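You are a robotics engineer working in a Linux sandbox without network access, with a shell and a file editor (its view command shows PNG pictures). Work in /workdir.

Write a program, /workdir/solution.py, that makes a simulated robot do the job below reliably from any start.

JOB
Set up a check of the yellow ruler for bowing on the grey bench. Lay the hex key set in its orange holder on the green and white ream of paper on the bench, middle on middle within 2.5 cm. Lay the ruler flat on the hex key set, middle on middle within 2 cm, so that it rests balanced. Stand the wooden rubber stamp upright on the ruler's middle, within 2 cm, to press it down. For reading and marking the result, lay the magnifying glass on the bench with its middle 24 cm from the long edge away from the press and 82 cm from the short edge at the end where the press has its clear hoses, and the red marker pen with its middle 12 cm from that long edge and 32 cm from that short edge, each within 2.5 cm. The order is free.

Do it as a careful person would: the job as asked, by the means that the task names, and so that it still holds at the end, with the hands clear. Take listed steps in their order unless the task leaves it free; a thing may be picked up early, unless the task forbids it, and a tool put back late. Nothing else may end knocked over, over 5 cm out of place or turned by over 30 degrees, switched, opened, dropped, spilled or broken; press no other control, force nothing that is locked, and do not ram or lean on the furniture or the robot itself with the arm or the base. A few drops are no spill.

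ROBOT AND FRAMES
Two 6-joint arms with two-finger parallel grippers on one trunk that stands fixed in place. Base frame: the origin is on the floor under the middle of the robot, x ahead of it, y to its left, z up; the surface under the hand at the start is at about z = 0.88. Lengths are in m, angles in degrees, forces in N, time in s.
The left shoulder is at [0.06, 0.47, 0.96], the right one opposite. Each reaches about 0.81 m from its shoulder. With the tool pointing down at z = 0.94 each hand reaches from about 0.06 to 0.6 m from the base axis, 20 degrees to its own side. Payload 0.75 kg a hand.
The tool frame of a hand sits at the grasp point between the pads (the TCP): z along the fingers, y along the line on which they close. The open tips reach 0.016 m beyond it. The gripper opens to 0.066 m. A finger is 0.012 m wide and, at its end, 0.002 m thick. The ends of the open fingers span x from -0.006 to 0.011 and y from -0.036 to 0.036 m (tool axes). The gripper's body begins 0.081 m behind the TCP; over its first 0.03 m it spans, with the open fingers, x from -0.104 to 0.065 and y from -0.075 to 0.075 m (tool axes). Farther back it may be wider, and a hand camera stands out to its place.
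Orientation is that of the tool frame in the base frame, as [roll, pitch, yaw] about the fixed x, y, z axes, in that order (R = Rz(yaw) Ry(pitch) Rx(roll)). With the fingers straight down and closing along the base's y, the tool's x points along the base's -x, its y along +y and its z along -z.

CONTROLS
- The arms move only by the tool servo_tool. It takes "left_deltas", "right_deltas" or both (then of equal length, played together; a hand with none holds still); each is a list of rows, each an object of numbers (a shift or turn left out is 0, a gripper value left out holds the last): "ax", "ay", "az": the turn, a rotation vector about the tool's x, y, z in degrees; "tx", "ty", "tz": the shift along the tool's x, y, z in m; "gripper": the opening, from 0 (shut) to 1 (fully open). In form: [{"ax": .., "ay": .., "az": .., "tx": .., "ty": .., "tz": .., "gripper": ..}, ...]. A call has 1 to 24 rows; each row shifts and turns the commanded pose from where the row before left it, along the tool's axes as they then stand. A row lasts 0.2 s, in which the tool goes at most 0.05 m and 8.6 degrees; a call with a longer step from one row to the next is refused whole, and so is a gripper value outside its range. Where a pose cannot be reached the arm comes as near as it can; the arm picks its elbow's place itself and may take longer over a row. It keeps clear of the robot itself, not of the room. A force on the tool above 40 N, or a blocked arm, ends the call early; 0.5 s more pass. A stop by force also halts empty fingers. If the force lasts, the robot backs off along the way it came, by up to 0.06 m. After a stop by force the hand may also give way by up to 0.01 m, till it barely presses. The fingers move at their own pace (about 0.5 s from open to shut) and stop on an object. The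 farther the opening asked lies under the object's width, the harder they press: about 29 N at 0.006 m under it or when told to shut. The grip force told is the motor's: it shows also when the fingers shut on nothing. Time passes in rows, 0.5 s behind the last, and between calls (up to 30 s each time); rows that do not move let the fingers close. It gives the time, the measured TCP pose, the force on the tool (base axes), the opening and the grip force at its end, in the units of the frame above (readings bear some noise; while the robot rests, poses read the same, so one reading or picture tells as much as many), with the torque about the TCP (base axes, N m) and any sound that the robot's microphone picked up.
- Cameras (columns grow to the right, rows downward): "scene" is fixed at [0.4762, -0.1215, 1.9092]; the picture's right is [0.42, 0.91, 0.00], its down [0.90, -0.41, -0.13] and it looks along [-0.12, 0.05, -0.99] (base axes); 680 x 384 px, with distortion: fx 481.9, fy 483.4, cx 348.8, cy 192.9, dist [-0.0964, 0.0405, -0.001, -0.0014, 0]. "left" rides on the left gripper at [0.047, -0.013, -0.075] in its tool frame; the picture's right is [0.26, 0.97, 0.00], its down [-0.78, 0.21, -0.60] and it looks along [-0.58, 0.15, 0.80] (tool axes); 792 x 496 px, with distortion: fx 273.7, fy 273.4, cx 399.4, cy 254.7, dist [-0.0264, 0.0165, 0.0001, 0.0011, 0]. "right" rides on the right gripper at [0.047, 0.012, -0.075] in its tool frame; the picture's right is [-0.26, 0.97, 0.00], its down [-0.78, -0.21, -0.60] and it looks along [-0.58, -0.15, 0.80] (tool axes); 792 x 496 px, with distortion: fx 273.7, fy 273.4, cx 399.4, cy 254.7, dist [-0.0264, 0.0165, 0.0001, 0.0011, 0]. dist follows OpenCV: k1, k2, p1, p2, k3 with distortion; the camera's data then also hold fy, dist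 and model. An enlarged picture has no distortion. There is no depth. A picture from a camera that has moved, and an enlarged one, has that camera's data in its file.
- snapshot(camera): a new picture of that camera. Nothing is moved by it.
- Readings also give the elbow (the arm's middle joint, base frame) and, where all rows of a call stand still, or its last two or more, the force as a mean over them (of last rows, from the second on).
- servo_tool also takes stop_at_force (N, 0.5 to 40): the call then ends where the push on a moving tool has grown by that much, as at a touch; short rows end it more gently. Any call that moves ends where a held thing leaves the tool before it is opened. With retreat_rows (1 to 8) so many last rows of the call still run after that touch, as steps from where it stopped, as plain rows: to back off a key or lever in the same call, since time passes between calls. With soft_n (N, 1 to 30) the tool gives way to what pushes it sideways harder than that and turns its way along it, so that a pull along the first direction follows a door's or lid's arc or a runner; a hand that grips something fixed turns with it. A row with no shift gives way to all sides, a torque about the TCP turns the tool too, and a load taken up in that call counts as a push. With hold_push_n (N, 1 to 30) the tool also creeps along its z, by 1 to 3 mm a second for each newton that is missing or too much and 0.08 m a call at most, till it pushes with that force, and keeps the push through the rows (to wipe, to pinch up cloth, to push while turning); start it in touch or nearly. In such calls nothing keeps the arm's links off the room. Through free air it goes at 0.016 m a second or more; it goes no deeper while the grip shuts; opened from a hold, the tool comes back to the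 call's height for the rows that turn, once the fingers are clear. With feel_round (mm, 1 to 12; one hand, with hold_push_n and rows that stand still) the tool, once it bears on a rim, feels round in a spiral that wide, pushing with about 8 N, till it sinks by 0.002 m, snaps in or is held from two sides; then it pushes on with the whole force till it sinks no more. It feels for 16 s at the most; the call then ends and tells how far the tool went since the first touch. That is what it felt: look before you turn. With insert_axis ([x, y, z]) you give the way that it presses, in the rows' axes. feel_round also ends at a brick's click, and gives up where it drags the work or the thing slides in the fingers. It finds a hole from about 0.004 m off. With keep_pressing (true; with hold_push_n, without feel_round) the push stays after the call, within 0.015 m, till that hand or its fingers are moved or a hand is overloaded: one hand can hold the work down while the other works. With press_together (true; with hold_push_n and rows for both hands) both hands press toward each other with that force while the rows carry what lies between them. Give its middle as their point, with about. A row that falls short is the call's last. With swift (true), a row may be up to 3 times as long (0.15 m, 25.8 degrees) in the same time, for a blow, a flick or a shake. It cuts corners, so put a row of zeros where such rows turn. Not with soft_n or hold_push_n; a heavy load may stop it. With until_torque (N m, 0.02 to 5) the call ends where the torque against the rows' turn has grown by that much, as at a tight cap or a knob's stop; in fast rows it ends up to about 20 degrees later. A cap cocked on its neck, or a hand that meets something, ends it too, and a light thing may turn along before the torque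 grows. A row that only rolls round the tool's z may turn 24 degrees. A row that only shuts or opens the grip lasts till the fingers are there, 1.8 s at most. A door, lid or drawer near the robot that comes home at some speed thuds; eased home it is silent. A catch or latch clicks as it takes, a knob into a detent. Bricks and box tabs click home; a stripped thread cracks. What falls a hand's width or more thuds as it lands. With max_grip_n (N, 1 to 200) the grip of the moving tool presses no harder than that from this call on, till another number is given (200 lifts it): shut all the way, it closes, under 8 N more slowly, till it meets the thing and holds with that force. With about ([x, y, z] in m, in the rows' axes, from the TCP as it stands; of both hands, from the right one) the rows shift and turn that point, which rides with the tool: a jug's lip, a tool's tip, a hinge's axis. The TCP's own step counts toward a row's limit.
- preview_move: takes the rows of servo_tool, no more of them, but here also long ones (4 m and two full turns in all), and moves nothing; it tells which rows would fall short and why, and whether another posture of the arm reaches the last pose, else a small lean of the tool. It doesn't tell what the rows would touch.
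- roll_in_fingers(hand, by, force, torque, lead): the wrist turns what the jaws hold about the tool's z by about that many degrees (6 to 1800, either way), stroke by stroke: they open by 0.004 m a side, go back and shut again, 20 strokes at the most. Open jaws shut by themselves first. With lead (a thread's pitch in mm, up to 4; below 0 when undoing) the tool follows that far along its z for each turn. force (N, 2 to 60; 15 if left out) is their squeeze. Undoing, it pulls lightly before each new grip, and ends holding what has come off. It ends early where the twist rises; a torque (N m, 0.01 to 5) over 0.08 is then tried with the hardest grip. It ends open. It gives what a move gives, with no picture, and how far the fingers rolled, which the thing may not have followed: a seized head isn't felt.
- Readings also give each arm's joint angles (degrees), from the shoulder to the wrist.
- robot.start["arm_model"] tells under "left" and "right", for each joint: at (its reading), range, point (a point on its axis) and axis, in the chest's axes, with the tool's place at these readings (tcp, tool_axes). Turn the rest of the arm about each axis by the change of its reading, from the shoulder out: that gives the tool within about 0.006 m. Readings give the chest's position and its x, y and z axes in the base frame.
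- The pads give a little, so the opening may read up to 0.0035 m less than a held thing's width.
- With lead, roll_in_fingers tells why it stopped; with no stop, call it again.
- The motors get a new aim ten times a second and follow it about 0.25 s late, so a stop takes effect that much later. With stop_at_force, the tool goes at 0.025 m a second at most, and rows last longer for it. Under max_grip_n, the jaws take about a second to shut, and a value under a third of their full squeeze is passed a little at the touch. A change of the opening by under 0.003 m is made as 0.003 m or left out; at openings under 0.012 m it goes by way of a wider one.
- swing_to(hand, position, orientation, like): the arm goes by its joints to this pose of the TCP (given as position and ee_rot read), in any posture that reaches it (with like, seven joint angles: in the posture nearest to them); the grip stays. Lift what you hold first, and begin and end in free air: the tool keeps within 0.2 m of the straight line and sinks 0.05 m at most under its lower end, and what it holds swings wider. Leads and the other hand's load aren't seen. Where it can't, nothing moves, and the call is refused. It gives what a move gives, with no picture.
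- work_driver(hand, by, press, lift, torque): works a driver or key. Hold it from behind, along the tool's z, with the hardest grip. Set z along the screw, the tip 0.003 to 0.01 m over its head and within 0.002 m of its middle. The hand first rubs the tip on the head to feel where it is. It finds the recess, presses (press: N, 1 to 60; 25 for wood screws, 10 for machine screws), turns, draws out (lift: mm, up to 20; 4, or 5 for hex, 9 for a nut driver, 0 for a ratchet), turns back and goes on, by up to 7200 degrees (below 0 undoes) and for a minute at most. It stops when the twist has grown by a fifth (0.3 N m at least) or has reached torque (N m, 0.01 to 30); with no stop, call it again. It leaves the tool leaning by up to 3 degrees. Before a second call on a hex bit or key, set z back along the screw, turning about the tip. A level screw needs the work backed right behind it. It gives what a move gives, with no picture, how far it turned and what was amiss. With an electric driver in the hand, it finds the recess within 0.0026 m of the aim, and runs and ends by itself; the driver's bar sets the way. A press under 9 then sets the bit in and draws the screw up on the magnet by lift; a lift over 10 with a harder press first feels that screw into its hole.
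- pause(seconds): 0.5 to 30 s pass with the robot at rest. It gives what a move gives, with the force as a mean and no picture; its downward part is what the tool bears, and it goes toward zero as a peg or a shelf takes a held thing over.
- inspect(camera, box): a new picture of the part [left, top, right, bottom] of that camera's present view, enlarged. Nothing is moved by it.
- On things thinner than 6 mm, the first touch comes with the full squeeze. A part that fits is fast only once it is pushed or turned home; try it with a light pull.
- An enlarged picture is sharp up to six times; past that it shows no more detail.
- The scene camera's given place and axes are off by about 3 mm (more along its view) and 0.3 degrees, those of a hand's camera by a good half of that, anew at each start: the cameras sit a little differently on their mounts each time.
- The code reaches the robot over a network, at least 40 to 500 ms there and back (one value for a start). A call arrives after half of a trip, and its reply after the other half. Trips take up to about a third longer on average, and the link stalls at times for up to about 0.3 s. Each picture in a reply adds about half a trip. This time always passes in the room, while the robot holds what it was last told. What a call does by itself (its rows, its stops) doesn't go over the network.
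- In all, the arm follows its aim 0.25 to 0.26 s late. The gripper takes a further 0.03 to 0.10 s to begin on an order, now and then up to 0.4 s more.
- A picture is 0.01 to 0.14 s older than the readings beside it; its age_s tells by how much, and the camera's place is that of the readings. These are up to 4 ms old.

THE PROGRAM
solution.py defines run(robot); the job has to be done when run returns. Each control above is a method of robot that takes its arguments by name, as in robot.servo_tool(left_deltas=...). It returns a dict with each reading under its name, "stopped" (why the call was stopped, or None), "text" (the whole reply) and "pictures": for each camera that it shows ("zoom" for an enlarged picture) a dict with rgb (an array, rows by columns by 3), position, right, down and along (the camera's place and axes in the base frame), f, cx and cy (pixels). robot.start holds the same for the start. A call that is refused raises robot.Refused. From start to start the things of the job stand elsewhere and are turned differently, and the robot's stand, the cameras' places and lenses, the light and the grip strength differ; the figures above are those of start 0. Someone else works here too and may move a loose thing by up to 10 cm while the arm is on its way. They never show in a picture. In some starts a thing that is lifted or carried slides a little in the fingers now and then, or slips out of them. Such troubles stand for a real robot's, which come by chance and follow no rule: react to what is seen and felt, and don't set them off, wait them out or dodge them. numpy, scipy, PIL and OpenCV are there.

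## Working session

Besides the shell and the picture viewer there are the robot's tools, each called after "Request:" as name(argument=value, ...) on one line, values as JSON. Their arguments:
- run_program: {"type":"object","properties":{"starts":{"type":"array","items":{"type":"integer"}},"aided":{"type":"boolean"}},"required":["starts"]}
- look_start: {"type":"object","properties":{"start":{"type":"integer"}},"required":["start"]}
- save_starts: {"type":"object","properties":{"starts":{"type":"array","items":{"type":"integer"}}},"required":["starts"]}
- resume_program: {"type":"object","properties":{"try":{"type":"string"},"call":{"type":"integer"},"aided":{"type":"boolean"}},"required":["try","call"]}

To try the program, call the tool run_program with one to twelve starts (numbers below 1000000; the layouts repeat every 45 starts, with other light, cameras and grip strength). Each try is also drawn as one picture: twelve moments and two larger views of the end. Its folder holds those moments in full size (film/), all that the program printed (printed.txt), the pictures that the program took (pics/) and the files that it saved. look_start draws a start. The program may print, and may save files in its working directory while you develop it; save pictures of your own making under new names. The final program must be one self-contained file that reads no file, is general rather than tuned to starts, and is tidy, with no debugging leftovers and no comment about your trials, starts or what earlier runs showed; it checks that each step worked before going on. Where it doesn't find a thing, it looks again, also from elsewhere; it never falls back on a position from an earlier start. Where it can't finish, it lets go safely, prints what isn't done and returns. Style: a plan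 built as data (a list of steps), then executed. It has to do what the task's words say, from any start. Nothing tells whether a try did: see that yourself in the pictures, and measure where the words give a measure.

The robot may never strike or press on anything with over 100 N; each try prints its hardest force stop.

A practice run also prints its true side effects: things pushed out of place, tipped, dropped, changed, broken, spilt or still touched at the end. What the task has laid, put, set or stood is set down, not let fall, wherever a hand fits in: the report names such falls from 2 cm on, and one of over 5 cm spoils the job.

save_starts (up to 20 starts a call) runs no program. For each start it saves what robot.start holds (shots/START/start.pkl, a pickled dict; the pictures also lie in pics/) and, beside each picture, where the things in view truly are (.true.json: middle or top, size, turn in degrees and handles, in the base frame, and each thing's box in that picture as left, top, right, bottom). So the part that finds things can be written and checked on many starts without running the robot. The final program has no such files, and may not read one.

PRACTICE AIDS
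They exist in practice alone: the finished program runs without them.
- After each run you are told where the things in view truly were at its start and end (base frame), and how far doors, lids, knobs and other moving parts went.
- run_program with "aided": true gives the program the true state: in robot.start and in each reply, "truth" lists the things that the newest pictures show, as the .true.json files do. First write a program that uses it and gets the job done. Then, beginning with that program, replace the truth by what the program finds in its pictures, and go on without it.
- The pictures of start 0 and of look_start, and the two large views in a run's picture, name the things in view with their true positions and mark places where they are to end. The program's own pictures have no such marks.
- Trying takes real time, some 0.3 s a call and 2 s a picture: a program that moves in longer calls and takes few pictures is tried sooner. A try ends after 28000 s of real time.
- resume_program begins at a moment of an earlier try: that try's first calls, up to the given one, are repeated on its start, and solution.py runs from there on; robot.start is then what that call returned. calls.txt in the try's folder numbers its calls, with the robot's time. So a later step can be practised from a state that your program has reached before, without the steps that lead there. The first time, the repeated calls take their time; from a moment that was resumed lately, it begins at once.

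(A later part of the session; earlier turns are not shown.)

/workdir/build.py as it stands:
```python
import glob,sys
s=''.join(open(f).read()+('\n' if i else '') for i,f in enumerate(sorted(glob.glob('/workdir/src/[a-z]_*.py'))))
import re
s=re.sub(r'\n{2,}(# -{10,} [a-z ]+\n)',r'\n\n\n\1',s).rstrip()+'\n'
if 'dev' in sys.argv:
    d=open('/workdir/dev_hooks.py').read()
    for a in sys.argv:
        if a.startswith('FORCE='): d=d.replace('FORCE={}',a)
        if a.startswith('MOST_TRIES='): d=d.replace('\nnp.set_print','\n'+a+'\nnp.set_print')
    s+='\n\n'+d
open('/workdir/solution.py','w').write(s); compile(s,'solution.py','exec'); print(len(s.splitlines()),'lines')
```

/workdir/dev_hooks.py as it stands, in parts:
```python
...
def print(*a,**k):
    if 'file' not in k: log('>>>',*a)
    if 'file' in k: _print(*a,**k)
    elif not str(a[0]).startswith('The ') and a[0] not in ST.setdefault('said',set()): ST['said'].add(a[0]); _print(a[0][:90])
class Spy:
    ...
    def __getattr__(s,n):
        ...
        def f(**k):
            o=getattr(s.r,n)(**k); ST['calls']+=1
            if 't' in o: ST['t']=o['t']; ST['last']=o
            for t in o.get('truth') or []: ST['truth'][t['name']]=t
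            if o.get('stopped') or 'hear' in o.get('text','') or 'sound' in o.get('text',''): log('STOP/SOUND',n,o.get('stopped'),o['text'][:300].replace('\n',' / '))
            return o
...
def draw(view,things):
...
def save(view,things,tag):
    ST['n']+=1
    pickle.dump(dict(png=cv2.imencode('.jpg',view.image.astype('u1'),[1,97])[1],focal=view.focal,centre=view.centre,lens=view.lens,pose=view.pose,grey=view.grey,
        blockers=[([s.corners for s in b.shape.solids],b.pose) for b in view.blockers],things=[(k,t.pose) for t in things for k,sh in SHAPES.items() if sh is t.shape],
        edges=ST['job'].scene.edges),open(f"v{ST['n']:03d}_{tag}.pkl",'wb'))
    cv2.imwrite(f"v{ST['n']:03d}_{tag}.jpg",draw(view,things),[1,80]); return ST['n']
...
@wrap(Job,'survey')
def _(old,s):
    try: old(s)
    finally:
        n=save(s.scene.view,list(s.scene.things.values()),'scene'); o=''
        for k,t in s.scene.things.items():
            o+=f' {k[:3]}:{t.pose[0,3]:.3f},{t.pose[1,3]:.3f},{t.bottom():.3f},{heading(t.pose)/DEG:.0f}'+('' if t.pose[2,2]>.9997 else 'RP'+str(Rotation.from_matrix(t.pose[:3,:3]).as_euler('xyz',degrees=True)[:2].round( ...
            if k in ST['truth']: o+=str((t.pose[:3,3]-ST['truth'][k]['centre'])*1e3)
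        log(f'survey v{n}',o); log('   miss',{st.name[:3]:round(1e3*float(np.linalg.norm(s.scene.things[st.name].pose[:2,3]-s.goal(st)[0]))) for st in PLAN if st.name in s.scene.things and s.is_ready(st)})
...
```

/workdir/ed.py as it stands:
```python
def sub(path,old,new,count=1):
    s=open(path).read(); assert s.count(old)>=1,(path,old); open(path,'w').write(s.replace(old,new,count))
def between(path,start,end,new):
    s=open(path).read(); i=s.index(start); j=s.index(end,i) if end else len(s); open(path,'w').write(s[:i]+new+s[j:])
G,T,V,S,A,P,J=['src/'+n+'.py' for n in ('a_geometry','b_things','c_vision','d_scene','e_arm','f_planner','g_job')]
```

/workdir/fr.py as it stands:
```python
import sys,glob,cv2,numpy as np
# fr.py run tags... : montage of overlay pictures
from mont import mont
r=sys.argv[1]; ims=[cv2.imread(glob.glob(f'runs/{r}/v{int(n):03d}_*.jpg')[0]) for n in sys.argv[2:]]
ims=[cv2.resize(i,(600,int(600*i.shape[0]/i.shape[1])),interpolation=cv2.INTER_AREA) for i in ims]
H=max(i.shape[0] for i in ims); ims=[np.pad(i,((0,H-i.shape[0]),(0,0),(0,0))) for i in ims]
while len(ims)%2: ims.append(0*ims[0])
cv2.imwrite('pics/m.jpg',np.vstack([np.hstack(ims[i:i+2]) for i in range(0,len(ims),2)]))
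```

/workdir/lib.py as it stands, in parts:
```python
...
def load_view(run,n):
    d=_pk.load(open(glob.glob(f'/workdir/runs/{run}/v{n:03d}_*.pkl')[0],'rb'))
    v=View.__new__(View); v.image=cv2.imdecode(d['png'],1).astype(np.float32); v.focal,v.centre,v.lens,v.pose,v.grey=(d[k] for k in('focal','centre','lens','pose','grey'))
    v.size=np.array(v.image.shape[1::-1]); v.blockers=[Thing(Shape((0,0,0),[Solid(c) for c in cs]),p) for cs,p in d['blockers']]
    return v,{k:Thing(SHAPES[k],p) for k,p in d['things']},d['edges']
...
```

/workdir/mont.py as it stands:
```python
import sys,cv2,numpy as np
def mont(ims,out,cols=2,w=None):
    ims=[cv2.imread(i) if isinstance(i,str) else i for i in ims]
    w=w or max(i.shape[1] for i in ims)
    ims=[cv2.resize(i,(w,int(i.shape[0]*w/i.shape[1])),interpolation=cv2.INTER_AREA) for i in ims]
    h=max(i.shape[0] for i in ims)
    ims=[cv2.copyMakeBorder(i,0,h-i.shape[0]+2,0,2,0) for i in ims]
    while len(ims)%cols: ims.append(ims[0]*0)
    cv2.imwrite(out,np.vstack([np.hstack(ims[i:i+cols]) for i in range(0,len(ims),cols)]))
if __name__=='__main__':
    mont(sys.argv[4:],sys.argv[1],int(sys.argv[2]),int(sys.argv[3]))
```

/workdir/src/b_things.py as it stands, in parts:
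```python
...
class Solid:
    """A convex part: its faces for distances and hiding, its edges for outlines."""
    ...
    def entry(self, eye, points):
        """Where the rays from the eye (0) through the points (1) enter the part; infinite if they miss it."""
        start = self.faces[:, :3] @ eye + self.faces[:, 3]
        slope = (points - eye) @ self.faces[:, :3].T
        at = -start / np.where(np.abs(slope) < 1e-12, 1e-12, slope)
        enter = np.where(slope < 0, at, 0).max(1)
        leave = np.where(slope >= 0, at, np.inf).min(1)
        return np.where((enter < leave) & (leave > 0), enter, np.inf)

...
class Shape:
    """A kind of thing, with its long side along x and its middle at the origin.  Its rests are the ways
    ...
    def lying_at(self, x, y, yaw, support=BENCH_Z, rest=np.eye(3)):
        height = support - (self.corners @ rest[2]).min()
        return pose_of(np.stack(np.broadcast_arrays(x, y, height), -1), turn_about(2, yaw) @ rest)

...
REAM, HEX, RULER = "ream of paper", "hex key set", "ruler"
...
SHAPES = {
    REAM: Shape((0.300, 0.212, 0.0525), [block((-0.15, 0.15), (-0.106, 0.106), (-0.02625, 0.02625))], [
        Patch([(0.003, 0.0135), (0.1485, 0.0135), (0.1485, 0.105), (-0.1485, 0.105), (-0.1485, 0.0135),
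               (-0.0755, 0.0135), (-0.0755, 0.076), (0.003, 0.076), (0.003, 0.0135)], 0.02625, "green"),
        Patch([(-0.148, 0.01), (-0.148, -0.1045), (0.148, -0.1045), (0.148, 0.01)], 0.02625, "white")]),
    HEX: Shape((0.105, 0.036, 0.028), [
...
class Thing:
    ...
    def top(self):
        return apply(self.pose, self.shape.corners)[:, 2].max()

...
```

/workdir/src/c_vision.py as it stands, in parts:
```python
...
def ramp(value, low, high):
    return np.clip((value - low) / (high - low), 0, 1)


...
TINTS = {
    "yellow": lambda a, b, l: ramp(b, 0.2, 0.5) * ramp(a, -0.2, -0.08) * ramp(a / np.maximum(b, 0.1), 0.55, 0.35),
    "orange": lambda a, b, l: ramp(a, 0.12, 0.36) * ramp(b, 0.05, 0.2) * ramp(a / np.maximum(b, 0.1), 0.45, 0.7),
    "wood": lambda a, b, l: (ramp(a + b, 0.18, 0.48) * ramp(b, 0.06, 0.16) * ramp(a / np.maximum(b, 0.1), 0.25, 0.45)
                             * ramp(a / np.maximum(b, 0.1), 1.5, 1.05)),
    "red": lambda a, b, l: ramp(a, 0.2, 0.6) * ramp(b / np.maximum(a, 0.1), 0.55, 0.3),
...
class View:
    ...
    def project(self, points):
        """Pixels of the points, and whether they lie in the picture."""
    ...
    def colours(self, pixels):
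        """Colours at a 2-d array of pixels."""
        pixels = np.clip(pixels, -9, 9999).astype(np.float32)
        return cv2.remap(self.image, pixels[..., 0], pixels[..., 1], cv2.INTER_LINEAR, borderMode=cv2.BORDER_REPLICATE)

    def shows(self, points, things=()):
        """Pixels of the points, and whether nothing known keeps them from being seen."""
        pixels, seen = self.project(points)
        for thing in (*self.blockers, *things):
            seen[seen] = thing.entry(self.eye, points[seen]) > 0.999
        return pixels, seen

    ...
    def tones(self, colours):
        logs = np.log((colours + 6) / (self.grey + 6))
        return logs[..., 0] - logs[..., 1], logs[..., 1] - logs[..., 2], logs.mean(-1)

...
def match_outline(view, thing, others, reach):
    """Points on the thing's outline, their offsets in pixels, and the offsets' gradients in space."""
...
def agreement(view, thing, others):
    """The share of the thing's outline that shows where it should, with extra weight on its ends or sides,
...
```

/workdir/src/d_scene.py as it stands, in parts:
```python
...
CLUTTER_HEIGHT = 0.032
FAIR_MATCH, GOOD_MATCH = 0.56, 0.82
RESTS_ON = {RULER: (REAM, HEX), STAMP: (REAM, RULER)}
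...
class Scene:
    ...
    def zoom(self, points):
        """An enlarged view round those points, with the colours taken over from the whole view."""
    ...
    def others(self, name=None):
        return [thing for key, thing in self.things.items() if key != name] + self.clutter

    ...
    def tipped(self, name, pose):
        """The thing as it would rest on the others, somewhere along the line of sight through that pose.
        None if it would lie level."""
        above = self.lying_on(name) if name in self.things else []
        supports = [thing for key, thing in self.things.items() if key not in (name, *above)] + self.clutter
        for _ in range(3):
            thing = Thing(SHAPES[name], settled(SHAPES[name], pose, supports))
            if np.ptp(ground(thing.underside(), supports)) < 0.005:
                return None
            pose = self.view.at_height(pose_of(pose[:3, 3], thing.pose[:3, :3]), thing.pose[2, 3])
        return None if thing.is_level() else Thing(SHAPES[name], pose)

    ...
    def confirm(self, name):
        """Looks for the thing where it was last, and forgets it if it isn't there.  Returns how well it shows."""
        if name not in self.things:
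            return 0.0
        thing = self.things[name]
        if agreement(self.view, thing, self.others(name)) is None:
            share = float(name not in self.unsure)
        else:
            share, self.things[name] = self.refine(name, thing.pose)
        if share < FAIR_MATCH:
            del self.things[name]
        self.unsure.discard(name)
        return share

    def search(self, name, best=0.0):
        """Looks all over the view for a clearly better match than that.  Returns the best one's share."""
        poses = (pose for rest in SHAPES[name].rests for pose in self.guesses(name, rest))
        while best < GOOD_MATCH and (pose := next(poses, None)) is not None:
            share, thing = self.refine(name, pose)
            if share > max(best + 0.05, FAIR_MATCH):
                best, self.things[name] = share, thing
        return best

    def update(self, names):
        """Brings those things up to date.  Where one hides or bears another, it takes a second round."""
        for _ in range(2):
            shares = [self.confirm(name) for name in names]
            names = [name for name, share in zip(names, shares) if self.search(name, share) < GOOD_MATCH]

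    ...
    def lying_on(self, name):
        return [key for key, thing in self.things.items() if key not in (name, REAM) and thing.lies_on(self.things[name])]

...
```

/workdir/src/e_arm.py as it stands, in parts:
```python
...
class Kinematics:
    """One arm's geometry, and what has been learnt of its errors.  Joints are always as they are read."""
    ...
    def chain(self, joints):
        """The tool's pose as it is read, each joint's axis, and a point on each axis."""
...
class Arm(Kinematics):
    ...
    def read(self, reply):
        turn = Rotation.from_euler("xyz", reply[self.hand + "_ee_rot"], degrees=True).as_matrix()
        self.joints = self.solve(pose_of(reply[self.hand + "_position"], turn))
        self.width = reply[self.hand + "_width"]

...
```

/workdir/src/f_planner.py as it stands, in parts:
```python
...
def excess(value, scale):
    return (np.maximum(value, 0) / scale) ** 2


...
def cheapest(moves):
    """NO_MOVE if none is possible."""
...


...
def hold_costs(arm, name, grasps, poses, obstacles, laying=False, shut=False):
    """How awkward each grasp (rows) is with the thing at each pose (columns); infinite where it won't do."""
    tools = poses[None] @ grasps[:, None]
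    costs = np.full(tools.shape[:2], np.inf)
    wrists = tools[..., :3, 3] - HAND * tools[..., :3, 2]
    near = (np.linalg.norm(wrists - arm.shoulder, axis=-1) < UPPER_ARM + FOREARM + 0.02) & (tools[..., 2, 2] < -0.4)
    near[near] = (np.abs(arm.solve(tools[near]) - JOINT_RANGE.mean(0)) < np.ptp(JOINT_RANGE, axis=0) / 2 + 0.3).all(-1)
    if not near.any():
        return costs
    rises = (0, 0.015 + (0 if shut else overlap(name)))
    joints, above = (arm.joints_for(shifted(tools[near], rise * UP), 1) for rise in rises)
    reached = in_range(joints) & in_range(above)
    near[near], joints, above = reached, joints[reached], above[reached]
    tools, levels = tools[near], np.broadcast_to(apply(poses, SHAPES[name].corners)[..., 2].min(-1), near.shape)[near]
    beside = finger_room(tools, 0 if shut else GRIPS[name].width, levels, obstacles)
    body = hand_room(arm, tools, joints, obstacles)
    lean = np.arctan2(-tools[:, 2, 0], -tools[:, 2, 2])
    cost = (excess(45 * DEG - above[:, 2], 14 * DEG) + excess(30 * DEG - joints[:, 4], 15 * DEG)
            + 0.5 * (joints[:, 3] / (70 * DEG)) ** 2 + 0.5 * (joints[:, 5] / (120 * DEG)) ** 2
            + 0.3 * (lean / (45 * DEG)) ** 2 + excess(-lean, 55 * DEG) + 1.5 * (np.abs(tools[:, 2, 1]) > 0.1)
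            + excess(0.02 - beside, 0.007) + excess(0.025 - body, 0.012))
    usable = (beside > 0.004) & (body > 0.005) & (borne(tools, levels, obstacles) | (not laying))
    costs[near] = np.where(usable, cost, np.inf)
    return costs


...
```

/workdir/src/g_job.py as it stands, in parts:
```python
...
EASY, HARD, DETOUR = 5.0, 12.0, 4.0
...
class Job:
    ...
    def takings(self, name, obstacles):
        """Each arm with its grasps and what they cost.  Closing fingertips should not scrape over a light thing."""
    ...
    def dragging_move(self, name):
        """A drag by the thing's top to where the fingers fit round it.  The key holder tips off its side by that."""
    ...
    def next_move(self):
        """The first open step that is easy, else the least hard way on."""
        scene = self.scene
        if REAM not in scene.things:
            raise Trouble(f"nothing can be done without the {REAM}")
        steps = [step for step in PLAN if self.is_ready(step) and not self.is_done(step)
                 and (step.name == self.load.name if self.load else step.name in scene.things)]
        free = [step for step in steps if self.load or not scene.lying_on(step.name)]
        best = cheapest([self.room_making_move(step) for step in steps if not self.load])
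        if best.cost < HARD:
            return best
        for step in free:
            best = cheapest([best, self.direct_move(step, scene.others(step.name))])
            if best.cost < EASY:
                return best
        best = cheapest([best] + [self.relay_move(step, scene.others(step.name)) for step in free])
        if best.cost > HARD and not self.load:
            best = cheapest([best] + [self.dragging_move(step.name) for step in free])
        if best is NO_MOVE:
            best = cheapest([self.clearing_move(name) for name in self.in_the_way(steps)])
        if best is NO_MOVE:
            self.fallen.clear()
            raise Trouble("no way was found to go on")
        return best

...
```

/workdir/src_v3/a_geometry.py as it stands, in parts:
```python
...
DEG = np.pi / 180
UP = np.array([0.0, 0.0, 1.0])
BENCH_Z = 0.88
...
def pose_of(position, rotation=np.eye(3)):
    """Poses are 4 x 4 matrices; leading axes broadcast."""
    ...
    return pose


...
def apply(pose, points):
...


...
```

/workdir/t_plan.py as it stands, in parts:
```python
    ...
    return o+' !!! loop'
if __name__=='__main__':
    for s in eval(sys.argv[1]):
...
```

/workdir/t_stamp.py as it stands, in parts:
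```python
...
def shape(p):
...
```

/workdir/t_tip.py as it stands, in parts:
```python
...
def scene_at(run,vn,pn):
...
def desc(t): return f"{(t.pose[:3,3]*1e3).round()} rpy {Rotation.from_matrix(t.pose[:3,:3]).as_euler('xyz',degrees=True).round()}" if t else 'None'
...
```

View /workdir/pics/m.jpg

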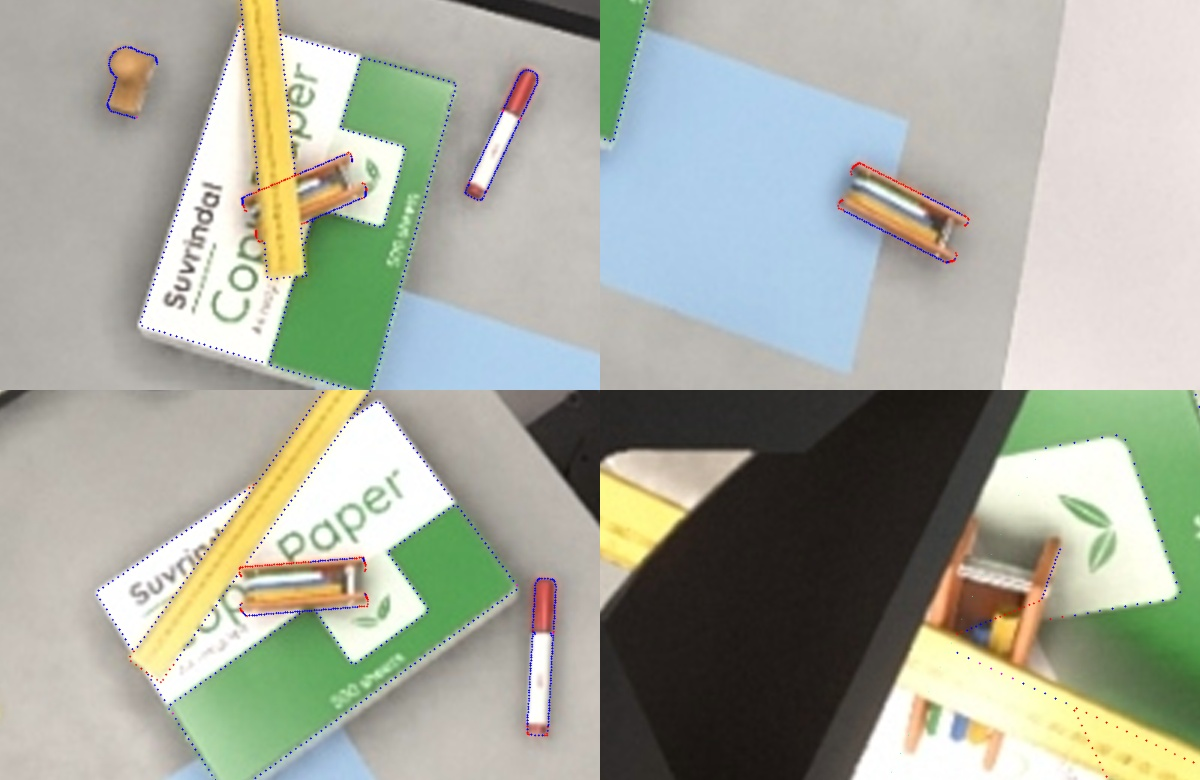

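```bash
cd /workdir; cat > t_upd.py <<'E'
from t_tip import *
import re
def pic_of(run,call):
    """number of the scene picture of the survey that ended at that call"""
    c=[l.split() for l in open(f'runs/{run}/calls.txt')]; 
    return c
def replay(run,vn,pn,set_=None,only=None):
    S=scene_at(run,vn,pn); r=S.refine
    def refine(n,p):
        s,t=r(n,p)
        if n in (only or SHAPES): print('   ',n[:3],desc(Thing(SHAPES[n],p)),'->',round(s,2),desc(t),int(S.last.focal[0]))
        return s,t
    S.refine=refine
    for k,p in (set_ or {}).items(): S.things[k]=Thing(SHAPES[k],p); S.unsure.add(k)
    return S
E
ls runs/020_start99/pics | grep -n scene | awk -F: '{printf "%s ",$2}' | cut -c1-600; echo; ls runs/020_start94/pics | grep scene | head -16 | tr '\n' ' '; sed -n '376,383p' runs/020_start99/calls.txt; sed -n '152,160p' runs/020_start94/calls.txt
```

```text
000_scene.json 000_scene.png 003_scene.json 003_scene.png 033_scene.json 033_scene.png 037_scene.json 037_scene.png 065_scene.json 065_scene.png 104_scene.json 104_scene.png 133_scene.json 133_scene.png 137_scene.json 137_scene.png 162_scene.json 162_scene.png 190_scene.json 190_scene.png 215_scene.json 215_scene.png 220_scene.json 220_scene.png 245_scene.json 245_scene.png 249_scene.json 249_scene.png 266_scene.json 266_scene.png 295_scene.json 295_scene.png 319_scene.json 319_scene.png 322_scene.json 322_scene.png 348_scene.json 348_scene.png 372_scene.json 372_scene.png 376_scene.json 376_s

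000_scene.json 000_scene.png 003_scene.json 003_scene.png 019_scene.json 019_scene.png 022_scene.json 022_scene.png 041_scene.json 041_scene.png 075_scene.json 075_scene.png 085_scene.json 085_scene.png 088_scene.json 088_scene.png 376 544.3 s servo_tool
377 550.0 s servo_tool
378 553.5 s servo_tool
379 554.7 s swing_to
380 555.1 s snapshot
381 555.7 s inspect
382 556.3 s inspect
383 557.0 s inspect
152 219.8 s servo_tool
153 221.6 s servo_tool
154 223.0 s servo_tool
155 224.8 s servo_tool
156 226.1 s servo_tool
157 231.7 s servo_tool
158 232.9 s servo_tool
159 233.9 s swing_to
160 234.1 s snapshot
```

```bash
cd /workdir; ls runs/020_start99/pics | grep png | awk -F_ '$1>=395 && $1<=450' | tr '\n' ' '; echo; ls runs/020_start94/pics | grep scene.png | sort -n | head -16 | tr '\n' ' '; cat runs/020_start99/pics/376_scene.json | cut -c1-600
```

```text
397_scene.png 398_right.png 402_right.png 419_scene.png 420_zoom.png 421_zoom.png 422_zoom.png 423_zoom.png 424_zoom.png 425_zoom.png 426_zoom.png 427_zoom.png 428_zoom.png 429_zoom.png 430_zoom.png 431_zoom.png 432_zoom.png 433_zoom.png 434_zoom.png 435_zoom.png 436_zoom.png 437_zoom.png 438_zoom.png 439_zoom.png 440_zoom.png 441_zoom.png 442_zoom.png 443_zoom.png 444_zoom.png 446_left.png 
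000_scene.png 003_scene.png 019_scene.png 022_scene.png 041_scene.png 075_scene.png 085_scene.png 088_scene.png 111_scene.png 136_scene.png 148_scene.png 151_scene.png 183_scene.png 215_scene.png 218_scene.png 239_scene.png {"position": [0.5258, 0.2412, 2.0415], "right": [-0.8076, 0.5897, 0.0], "down": [0.5571, 0.7629, -0.3281], "along": [-0.1935, -0.265, -0.9446], "f": 437.3, "cx": 348.8, "cy": 192.9, "fy": 438.6, "dist": [-0.0964, 0.0405, -0.001, -0.0014, 0], "model": "radial", "age_s": 0.041}
```

```bash
cd /workdir; cat > d.py <<'E'
from t_upd import *
S=replay('020_start99',50,419,only=(HEX,RULER))
_,T,_=load_view('020_start99',44); S.things=T; S.things[RULER]=Thing(SHAPES[RULER],SHAPES[RULER].lying_at(.514,-.015,40*DEG,T[HEX].top())); S.unsure={RULER}
h=T[HEX]
S.update([REAM,HEX,RULER])
v=S.zoom(apply(h.pose,h.shape.corners)); print(v.grey,S.view.grey)
a=draw(v,[h,Thing(SHAPES[RULER],SHAPES[RULER].lying_at(.514,-.015,40*DEG,h.top()))],8,2)
px=v.project(apply(h.pose,np.array([[.035,.015,.014],[-.035,.015,.014],[.035,-.015,.014],[-.035,-.015,.014],[.035,.018,0],[.035,-.018,0]])))[0]; c=v.colours(px[None])[0]; print(c,np.array(v.tones(c)).T,TINTS['orange'](*v.tones(c)))
cv2.imwrite('pics/m.jpg',a)
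print('----')
S=replay('020_start94',31,183,only=(RULER,)); S.things.pop(RULER); S.search(RULER)
E
python3 d.py
```

```text
    hex [514. -15. 946.] rpy [  0.   0. -31.] -> 0.56 [514. -15. 946.] rpy [  0.   0. -31.] 2923
    rul [514. -15. 962.] rpy [ 0.  0. 40.] -> 0.0 None 1061
    hex [513. -17. 946.] rpy [  0.   0. 150.] -> 0.38 [513. -16. 946.] rpy [  0.   0. 147.] 2923
    hex [461.  14. 946.] rpy [  0.   0. 150.] -> 0.11 [449.  24. 946.] rpy [  0.   0. 149.] 2923
    hex [ 322. -392.  894.] rpy [  0.   0. 170.] -> 0.08 [ 322. -391.  894.] rpy [  0.   0. 170.] 2687
    hex [ 857. -410.  898.] rpy [90.  0. 30.] -> 0.0 None 2094
    hex [ 358. -370.  898.] rpy [90.  0. 60.] -> 0.17 [ 359. -363.  898.] rpy [90.  0. 61.] 2687
    hex [511.  -4. 950.] rpy [ 90.   0. 170.] -> 0.14 [528.  -6. 950.] rpy [ 90.   0. 170.] 2923
    rul [506. -27. 934.] rpy [ 0.  0. 40.] -> 0.74 [515. -20. 934.] rpy [ 0.  0. 41.] 1061
    rul [544.   4. 934.] rpy [ 0.  0. 40.] -> 0.41 [534.  -3. 934.] rpy [ 0.  0. 41.] 1053
    rul [468. -60. 934.] rpy [ 0.  0. 40.] -> 0.38 [460. -67. 934.] rpy [ 0.  0. 41.] 1078
    rul [515. -20. 934.] rpy [ 0.  0. 41.] -> 0.74 [515. -20. 934.] rpy [ 0.  0. 41.] 1061
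    hex [513. -17. 946.] rpy [  0.   0. 150.] -> 0.48 [514. -15. 946.] rpy [  0.   0. 149.] 2923
    hex [461.  14. 946.] rpy [  0.   0. 150.] -> 0.11 [449.  24. 946.] rpy [  0.   0. 149.] 2923
    hex [ 322. -392.  894.] rpy [  0.   0. 170.] -> 0.08 [ 322. -391.  894.] rpy [  0.   0. 170.] 2687
    hex [ 857. -410.  898.] rpy [90.  0. 30.] -> 0.0 None 2094
    hex [ 358. -370.  898.] rpy [90.  0. 60.] -> 0.17 [ 359. -363.  898.] rpy [90.  0. 61.] 2687
    hex [511.  -4. 950.] rpy [ 90.   0. 170.] -> 0.16 [528.  -6. 950.] rpy [ 90.   0. 170.] 2923
    rul [506. -27. 934.] rpy [ 0.  0. 40.] -> 0.74 [515. -20. 934.] rpy [ 0.  0. 41.] 1061
    rul [544.   4. 934.] rpy [ 0.  0. 40.] -> 0.41 [534.  -3. 934.] rpy [ 0.  0. 41.] 1053
    rul [468. -60. 934.] rpy [ 0.  0. 40.] -> 0.38 [460. -67. 934.] rpy [ 0.  0. 41.] 1078
[142.806 132.511 123.873] [188.836 183.916 175.818]
[[204.744 122.67   81.426]
 [199.188 116.859  74.984]
 [205.736 124.299  82.736]
 [198.045 120.268  80.33 ]
 [154.438 111.     88.562]
 [199.33  118.004  77.049]] [[ 0.422  0.322 -0.04 ]
 [ 0.441  0.352 -0.09 ]
 [ 0.414  0.32  -0.03 ]
 [ 0.408  0.316 -0.062]
 [ 0.244  0.149 -0.137]
 [ 0.433  0.336 -0.079]] [1.    1.    1.    1.    0.339 1.   ]
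----
    rul [ 407. -114.  934.] rpy [ 0.  0. 24.] -> 0.95 [ 408. -113.  951.] rpy [ 2. -9. 22.] 1269
```

View /workdir/pics/m.jpg

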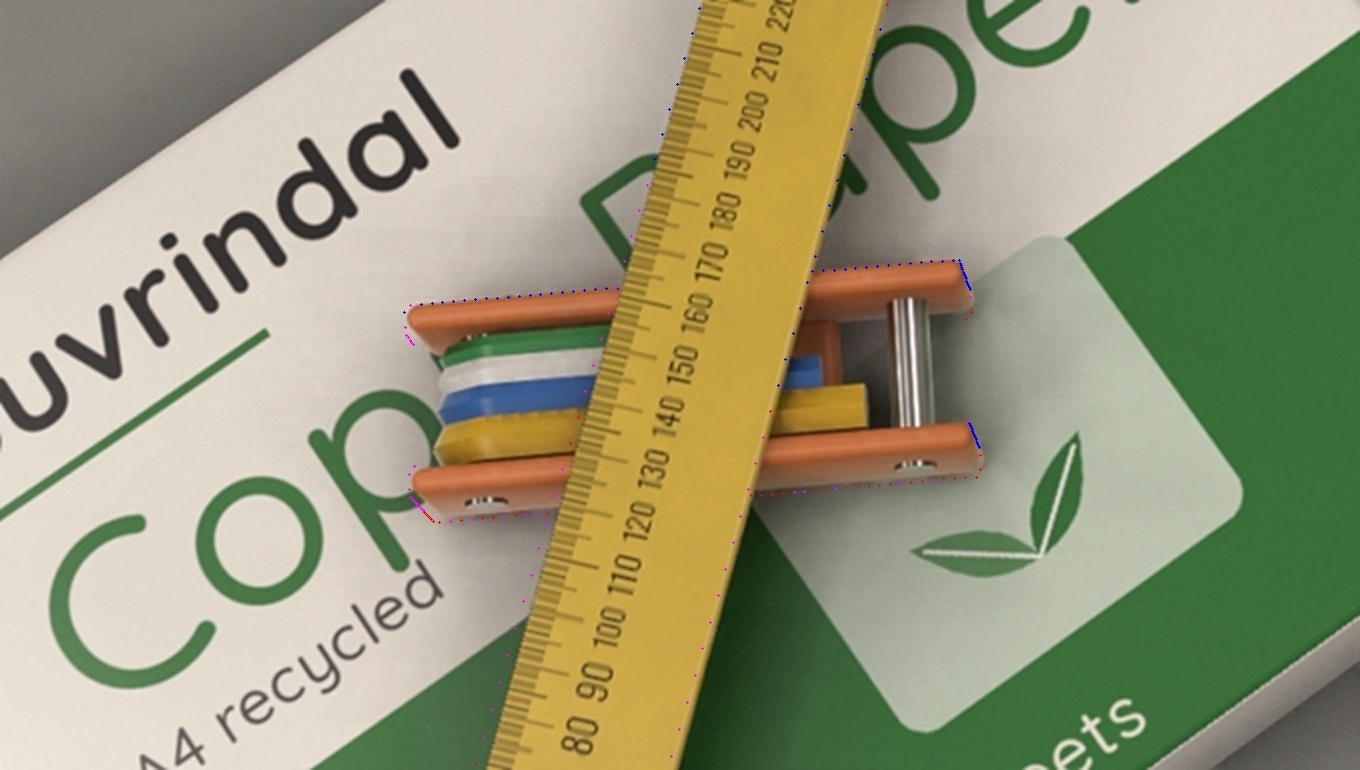

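```bash
cd /workdir; cat >> /tmp/e.py <<'E'
E
cat > /tmp/e.py <<'E'
exec(open('ed.py').read())
sub('dev_hooks.py',"""def _(old,s):
    try: old(s)
    finally:
        n=save(s.scene.view""","""def _(old,s):
    before=dict(things={k:t.pose for k,t in s.scene.things.items()},unsure=set(s.scene.unsure),clutter=[t.shape.corners for t in s.scene.clutter],load=s.load and s.load.name); ST['sum']=None
    try: old(s)
    finally:
        pickle.dump(dict(before,sum=ST['sum']),open(f"b{ST['n']+1:03d}.pkl",'wb'))
        n=save(s.scene.view""")
sub('dev_hooks.py',"""            for t in o.get('truth') or []""","""            if n=='snapshot' and k['camera']=='scene' and ST.get('sum',0) is None: ST['sum']=int(o['pictures']['scene']['rgb'].astype(int).sum())
            for t in o.get('truth') or []""")
E
python3 /tmp/e.py; cat >> t_upd.py <<'E'
def survey_at(run,vn,only=None):
    b=_pk.load(open(f'runs/{run}/b{vn:03d}.pkl','rb'))
    pn=[int(f.split('/')[-1].split('_')[0]) for f in glob.glob(f'runs/{run}/pics/*scene.png') if int(cv2.imread(f).astype(int).sum())==b['sum']][0]
    S=replay(run,vn,pn,only=only); S.things={k:Thing(SHAPES[k],p) for k,p in b['things'].items()}; S.unsure=b['unsure']
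    S.clutter=[Thing(Shape((0,0,0),[Solid(c)]),pose_of(BENCH_Z*UP)) for c in b['clutter']]; S.held=b['load']; return S
import pickle as _pk
if __name__=='__main__':
    run,vn=sys.argv[1].split(':'); only=[k for k in SHAPES if any(k.startswith(a) for a in sys.argv[2:])]
    S=survey_at(run,int(vn),only); S.update([k for k in SHAPES if k!=S.held])
    for k,t in S.things.items(): print(k[:3],desc(t))
    if only and only[0] in S.things: t=S.things[only[0]]; cv2.imwrite('pics/m.jpg',cv2.resize(draw(S.zoom(apply(t.pose,t.shape.corners)),list(S.things.values()),8,2),None,fx=.75,fy=.75,interpolation=cv2.INTER_AREA))
E
cat > d.py <<'E'
from t_upd import *
S=replay('020_start94',24,183,only=(RULER,HEX)); S.things[RULER]=Thing(SHAPES[RULER],SHAPES[RULER].lying_at(.4162,-.1079,30*DEG,S.things[REAM].top())); S.unsure={RULER}; S.update([REAM,HEX,RULER])
E
python3 d.py | cut -c1-140; grep -A3 "FORCED" runs/020_start94/dev.txt | cut -c1-200
```

```text
    hex [471. -62. 946.] rpy [  0.   0. -50.] -> 0.74 [471. -62. 946.] rpy [  0.   0. -50.] 2806
    rul [ 416. -108.  934.] rpy [ 0.  0. 30.] -> 0.72 [ 398. -117.  934.] rpy [ 0.  0. 22.] 1269
    hex [470. -65. 946.] rpy [  0.   0. 130.] -> 0.78 [471. -62. 946.] rpy [  0.   0. 130.] 2806
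    hex [439. -27. 946.] rpy [  0.   0. 130.] -> 0.27 [438. -22. 946.] rpy [  0.   0. 129.] 2806
    hex [ 375. -264.  894.] rpy [  0.   0. 170.] -> 0.1 [ 371. -261.  894.] rpy [  0.   0. 176.] 3042
    hex [ 795. -453.  898.] rpy [90.  0. 60.] -> 0.0 None 3100
    hex [ 415. -251.  898.] rpy [90.  0. 20.] -> 0.05 [ 404. -256.  898.] rpy [90.  0. 13.] 3042
    hex [443. -34. 950.] rpy [ 90.   0. 140.] -> 0.16 [438. -24. 950.] rpy [ 90.   0. 130.] 2806
    rul [ 407. -114.  934.] rpy [ 0.  0. 24.] -> 0.72 [ 398. -117.  934.] rpy [ 0.  0. 22.] 1269
    rul [460. -92. 962.] rpy [ 0.  0. 24.] -> 0.36 [471. -87. 962.] rpy [ 0.  0. 22.] 1269
    rul [453. -95. 934.] rpy [ 0.  0. 24.] -> 0.37 [441. -99. 934.] rpy [ 0.  0. 22.] 1269
    rul [ 362. -133.  934.] rpy [ 0.  0. 24.] -> 0.38 [ 374. -127.  934.] rpy [ 0.  0. 22.] 1297
    hex [471. -62. 946.] rpy [  0.   0. -50.] -> 0.78 [471. -62. 946.] rpy [  0.   0. -50.] 2806
    rul [ 398. -117.  934.] rpy [ 0.  0. 22.] -> 0.97 [ 414. -110.  934.] rpy [ 0.  0. 22.] 1297
    hex [470. -65. 946.] rpy [  0.   0. 130.] -> 0.78 [471. -62. 946.] rpy [  0.   0. 130.] 2806
    hex [439. -27. 946.] rpy [  0.   0. 130.] -> 0.27 [438. -22. 946.] rpy [  0.   0. 129.] 2806
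    hex [ 375. -264.  894.] rpy [  0.   0. 170.] -> 0.1 [ 371. -261.  894.] rpy [  0.   0. 176.] 3042
    hex [ 795. -453.  898.] rpy [90.  0. 60.] -> 0.0 None 3100
    hex [ 415. -251.  898.] rpy [90.  0. 20.] -> 0.05 [ 404. -256.  898.] rpy [90.  0. 13.] 3042
    hex [443. -34. 950.] rpy [ 90.   0. 140.] -> 0.16 [438. -24. 950.] rpy [ 90.   0. 130.] 2806
[152 t220] FORCED DROP ruler 22 30 [ 416.2 -107.9 1001.7]
[153 t222]     grip 38.8 -> 38.7 f 0.1 moved [ 0.1 -0.   0.   0.  -0.  -0. ]
[154 t223]     grip 0.0 -> 0.0 f 26.3 moved [-0.   0.   0.1 -0.1 -0.  -0. ]
[154 t223] >>> Trouble: dropped on purpose.
```

```bash
cd /workdir; cat > d.py <<'E'
from lib import *
import pickle,re
np.set_printoptions(precision=0)
for f in sorted(glob.glob('runs/0*/dev.txt')):
    run=f.split('/')[1]
    if int(run[:3])<14: continue
    cs=[int(m[1]) for l in open(f) if (m:=re.match(r'\[(\d+) .*STOP.*force on the tool',l))]
    if not cs: continue
    L=pickle.load(open(f'runs/{run}/lag.pkl','rb'))
    for l in L:
        if l['call'] in cs:
            K=Kinematics(1 if l['hand']=='left' else -1); p=K.chain(l['after'])[0]
            print(run,l['call'],l['hand'][0],'q',l['after']/DEG,'from',l['before'][1:3]/DEG,'to',l['path'][-1][1:3]/DEG,'n',len(l['path']),'minbend %.0f'%(l['path'][:,2].min()/DEG),'tcp',p[:3,3]*1e3,'touch' if l['touch'] else '')
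B=np.array([min(l['path'][:,2].min(),l['before'][2]) for f in glob.glob('runs/0[12]*/lag.pkl') if int(f[5:8])>=14 for l in pickle.load(open(f,'rb'))])/DEG
print(np.histogram(B,[0,22,25,28,31,34,37,40,45,50,180]))
E
python3 d.py
```

```text
018_start78 281 r q [47. 44. 41.  1. 58. -2.] from [46. 35.] to [44. 41.] n 1 minbend 41 tcp [ 515.   23. 1000.] 
020_start94 273 l q [-53.  47.  34.   4.  70.  -4.] from [46. 34.] to [47. 34.] n 3 minbend 31 tcp [ 459.  -50. 1000.] 
020_start94 274 l q [-54.  44.  35.   4.  69.  -4.] from [47. 34.] to [-30. 107.] n 35 minbend 34 tcp [ 452.  -48. 1018.] 
020_start94 321 l q [-54.  47.  37.   4.  66.  -4.] from [47. 36.] to [46. 39.] n 1 minbend 39 tcp [460. -51. 982.] 
020_start94 496 l q [-19.  47.  39.   2.  93.  -0.] from [49. 26.] to [47. 39.] n 6 minbend 26 tcp [593. 296. 942.] 
020_start94 525 l q [-19.  47.  38.   2.  94.  -0.] from [48. 28.] to [47. 38.] n 5 minbend 28 tcp [593. 295. 944.] 
020_start94 635 l q [-24.  43.  50.   2.  85.  35.] from [43. 51.] to [43. 51.] n 1 minbend 51 tcp [566. 248. 925.] 
020_start94 906 l q [-27.  43.  49.   2.  87. -86.] from [43. 49.] to [43. 50.] n 1 minbend 50 tcp [557. 231. 924.] touch
020_start94 1026 l q [-36.  22.  93.  35.  37. -57.] from [22. 94.] to [22. 94.] n 1 minbend 94 tcp [539. 212. 930.] touch
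020_start94 1121 l q [ -29.   42.   52.    2.   86. -129.] from [42. 52.] to [42. 52.] n 1 minbend 52 tcp [542. 216. 924.] touch
020_start94 1169 l q [-16.  49.  46. -32.  94. 103.] from [48. 46.] to [49. 46.] n 1 minbend 46 tcp [545. 218. 922.] touch
020_start94 1669 l q [ -32.   43.   50.    2.   87. -153.] from [43. 50.] to [43. 51.] n 1 minbend 51 tcp [531. 188. 924.] touch
(array([   0,   11,   20,   16,   19,   65,   98,  446,  692, 5974]), array([  0,  22,  25,  28,  31,  34,  37,  40,  45,  50, 180]))
```

```bash
cd /workdir; cat > /tmp/e.py <<'E'
exec(open('ed.py').read())
sub(T,"""        slope = (points - eye) @ self.faces[:, :3].T
        at = -start / np.where(np.abs(slope) < 1e-12, 1e-12, slope)
""","""        slope = (points - eye) @ self.faces[:, :3].T
        slope[np.abs(slope) < 1e-12] = 1e-12
        at = -start / slope
""")
sub(S,"""        above = self.lying_on(name) if name in self.things else []
        supports = [thing for key, thing in self.things.items() if key not in (name, *above)] + self.clutter
""","""        above = set(self.lying_on(name) if name in self.things else ()) - set(RESTS_ON.get(name, ()))
        supports = [thing for key, thing in self.things.items() if key not in (name, *above)] + self.clutter
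""")
sub(S,"        if share < FAIR_MATCH:\n","        if share < (FAIR_MATCH if name in self.unsure else POOR_MATCH):\n")
sub(S,"FAIR_MATCH, GOOD_MATCH = 0.56, 0.82","POOR_MATCH, FAIR_MATCH, GOOD_MATCH = 0.38, 0.56, 0.82")
sub(V,"""ramp(a, 0.12, 0.36) * ramp(b, 0.05, 0.2) * ramp(a / np.maximum(b, 0.1), 0.45, 0.7)""","""ramp(a, 0.08, 0.28) * ramp(b, 0.02, 0.14) * ramp(a / np.maximum(b, 0.1), 0.45, 0.7)""")
sub(P,"excess(45 * DEG - above[:, 2], 14 * DEG)","excess(50 * DEG - above[:, 2], 13 * DEG)")
sub(J,"""            best = cheapest([best] + [self.dragging_move(step.name) for step in free])
""","""            best = cheapest([best] + [self.dragging_move(step.name) for step in free if all(
                costs.min(initial=np.inf) > EASY for _, _, costs in self.takings(step.name, scene.others(step.name)))])
""")
E
python3 /tmp/e.py; cat > d.py <<'E'
from t_upd import *
S=replay('020_start94',24,183,only=(RULER,HEX)); S.things[RULER]=Thing(SHAPES[RULER],SHAPES[RULER].lying_at(.4162,-.1079,30*DEG,S.things[REAM].top())); S.unsure={RULER}; S.update([REAM,HEX,RULER])
print('--')
S=replay('020_start99',50,419,only=(HEX,RULER))
_,T,_=load_view('020_start99',44); S.things=T; S.things[RULER]=Thing(SHAPES[RULER],SHAPES[RULER].lying_at(.514,-.015,40*DEG,T[HEX].top())); S.unsure={RULER}
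S.update([REAM,HEX,RULER])
print('--')
for n in (61,79,83):
    v,T,e=load_view('020_start99',n); t=T.pop(HEX); print(n,v.focal,agreement(v,t,list(T.values())),v.shows(apply(t.pose,t.shape.skin),list(T.values()))[1].mean(),len(match_outline(v,t,list(T.values()),8)[0]))
E
python3 d.py | cut -c1-140; python3 fr.py 020_start99 61 83
```

```text
    hex [471. -62. 946.] rpy [  0.   0. -50.] -> 0.75 [471. -62. 946.] rpy [  0.   0. -50.] 2806
    rul [ 416. -108.  934.] rpy [ 0.  0. 30.] -> 0.95 [ 408. -113.  951.] rpy [ 2. -9. 22.] 1269
    hex [470. -65. 946.] rpy [  0.   0. 130.] -> 0.95 [471. -62. 946.] rpy [  0.   0. 130.] 2806
--
    hex [514. -15. 946.] rpy [  0.   0. -31.] -> 0.66 [513. -16. 946.] rpy [  0.   0. -33.] 2923
    rul [514. -15. 962.] rpy [ 0.  0. 40.] -> 0.95 [512. -15. 962.] rpy [ 0.  0. 41.] 1061
    hex [513. -17. 946.] rpy [  0.   0. 150.] -> 0.79 [514. -15. 946.] rpy [  0.   0. 149.] 2923
    hex [461.  14. 946.] rpy [  0.   0. 150.] -> 0.12 [459.  19. 946.] rpy [  0.   0. 147.] 2923
    hex [ 335. -392.  894.] rpy [ 0.  0. 50.] -> 0.17 [ 328. -400.  894.] rpy [ 0.  0. 50.] 2687
    hex [ 355. -373.  898.] rpy [90.  0. 60.] -> 0.21 [ 358. -365.  898.] rpy [90.  0. 62.] 2687
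    hex [ 857. -378.  898.] rpy [ 90.   0. 150.] -> 0.01 [ 874. -373.  898.] rpy [ 90.   0. 150.] 2094
    hex [527.   5. 950.] rpy [ 90.   0. 150.] -> 0.26 [528.  10. 950.] rpy [ 90.   0. 149.] 2923
    hex [514. -15. 946.] rpy [  0.   0. 149.] -> 0.75 [513. -16. 946.] rpy [  0.   0. 147.] 2923
    hex [513. -17. 946.] rpy [  0.   0. 150.] -> 0.79 [514. -15. 946.] rpy [  0.   0. 149.] 2923
    hex [461.  14. 946.] rpy [  0.   0. 150.] -> 0.12 [459.  19. 946.] rpy [  0.   0. 147.] 2923
    hex [ 335. -392.  894.] rpy [ 0.  0. 50.] -> 0.17 [ 328. -400.  894.] rpy [ 0.  0. 50.] 2687
    hex [ 355. -373.  898.] rpy [90.  0. 60.] -> 0.21 [ 358. -365.  898.] rpy [90.  0. 62.] 2687
    hex [ 857. -378.  898.] rpy [ 90.   0. 150.] -> 0.01 [ 874. -373.  898.] rpy [ 90.   0. 150.] 2094
    hex [527.   5. 950.] rpy [ 90.   0. 150.] -> 0.26 [528.  10. 950.] rpy [ 90.   0. 149.] 2923
--
61 [273.7 273.4] 0.9047619047619048 0.08928571428571429 21
79 [273.7 273.4] 1.0 0.08928571428571429 17
83 [273.7 273.4] 0.8555892199486703 0.10714285714285714 31
```

View /workdir/pics/m.jpg

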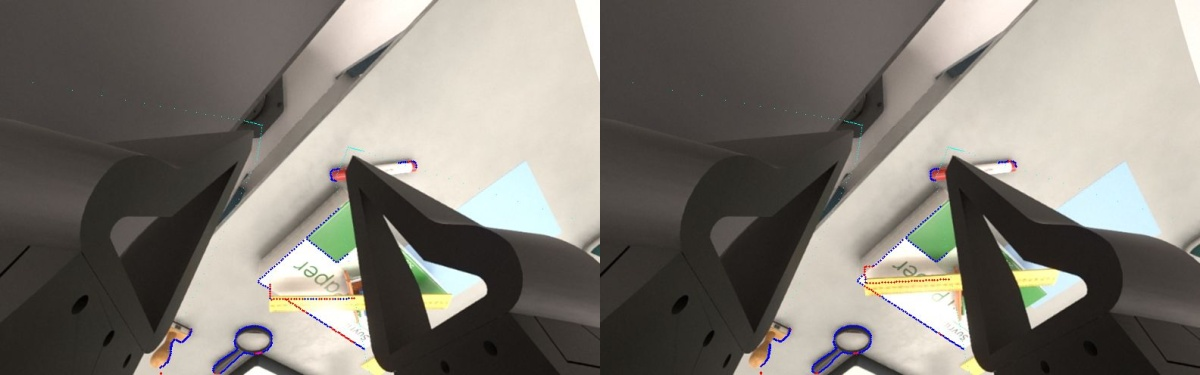

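```bash
cd /workdir; cat > /tmp/e.py <<'E'
exec(open('ed.py').read())
sub(S,"""            if share > max(best + 0.05, FAIR_MATCH):
                best, self.things[name] = share, thing
""","""            if (share > max(best + 0.05, FAIR_MATCH)
                    and self.view.shows(apply(thing.pose, thing.shape.skin), self.others(name))[1].mean() > 0.35):
                best, self.things[name] = share, thing
""")
E
python3 /tmp/e.py; python3 t_scene.py runs v 2>&1 | cut -c1-200;  python3 build.py dev 'FORCE={RULER:1}'
```

```text
 3 bias[ 3. -6.] goals[ 0. -0.][ 2. -0.] rea:0,0,-0 hex:0,1,1 rul:-0,-0,-0 rub:-1,0,0 mag:0,-1,-1 mar:0,-0,-0 9 8 2 6.2
 7 bias[-0.  1.] goals[1. 3.][0. 3.] rea:0,0,0 hex:-1,2,1 rul:-0,0,0 rub:1,1,0 mag:2,-0,-0 mar:-1,1,0 8 8 1 6.1
14 bias[-2.  0.] goals[ 2. -1.][ 1. -1.] rea:0,0,0 hex:-1,-1,-0 rul:1,-1,0 rub:0,1,-0 mag:2,-0,-0 mar:-2,-2,-0 8 8 2 5.9
17 bias[-2. -4.] goals[-2. -2.][-3. -1.] rea:0,0,-0 hex:0,0,1 rul:-0,-1,-0 rub:0,1,0Z! mag:1,-1,-1 mar:1,-1,-0 8 7 2 5.9
22 bias[-1.  3.] goals[1. 1.][-1.  0.] rea:0,0,-0 hex:-0,-1,0 rul:0,-1,0 rub:1,-2,0 mag:2,-2,-0 mar:-1,-2,-0 8 7 2 5.9
23 bias[ 6. -7.] goals[ 3. -4.][ 3. -4.] rea:0,0,0 hex:-0,-1,-0 rul:-0,2,0 rub:1,3,0 mag:5,4,-0 mar:1,-3,0 8 8 2 6.2
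25 bias[1. 9.] goals[0. 3.][-0.  3.] rea:0,0,0 hex:0,2,-1 rul:-1,2,-0 rub:0,2,0 mag:2,4,-0 mar:0,2,-0 7 4 1 6.0
26 bias[-0.  3.] goals[-1.  1.][-1.  1.] rea:0,0,-1 hex:1,0,-0 rul:-0,0,-0 rub:-1,-0,-0 mag:-0,-0,-0 mar:1,-1,-1 8 8 1 5.9
1881 lines
```

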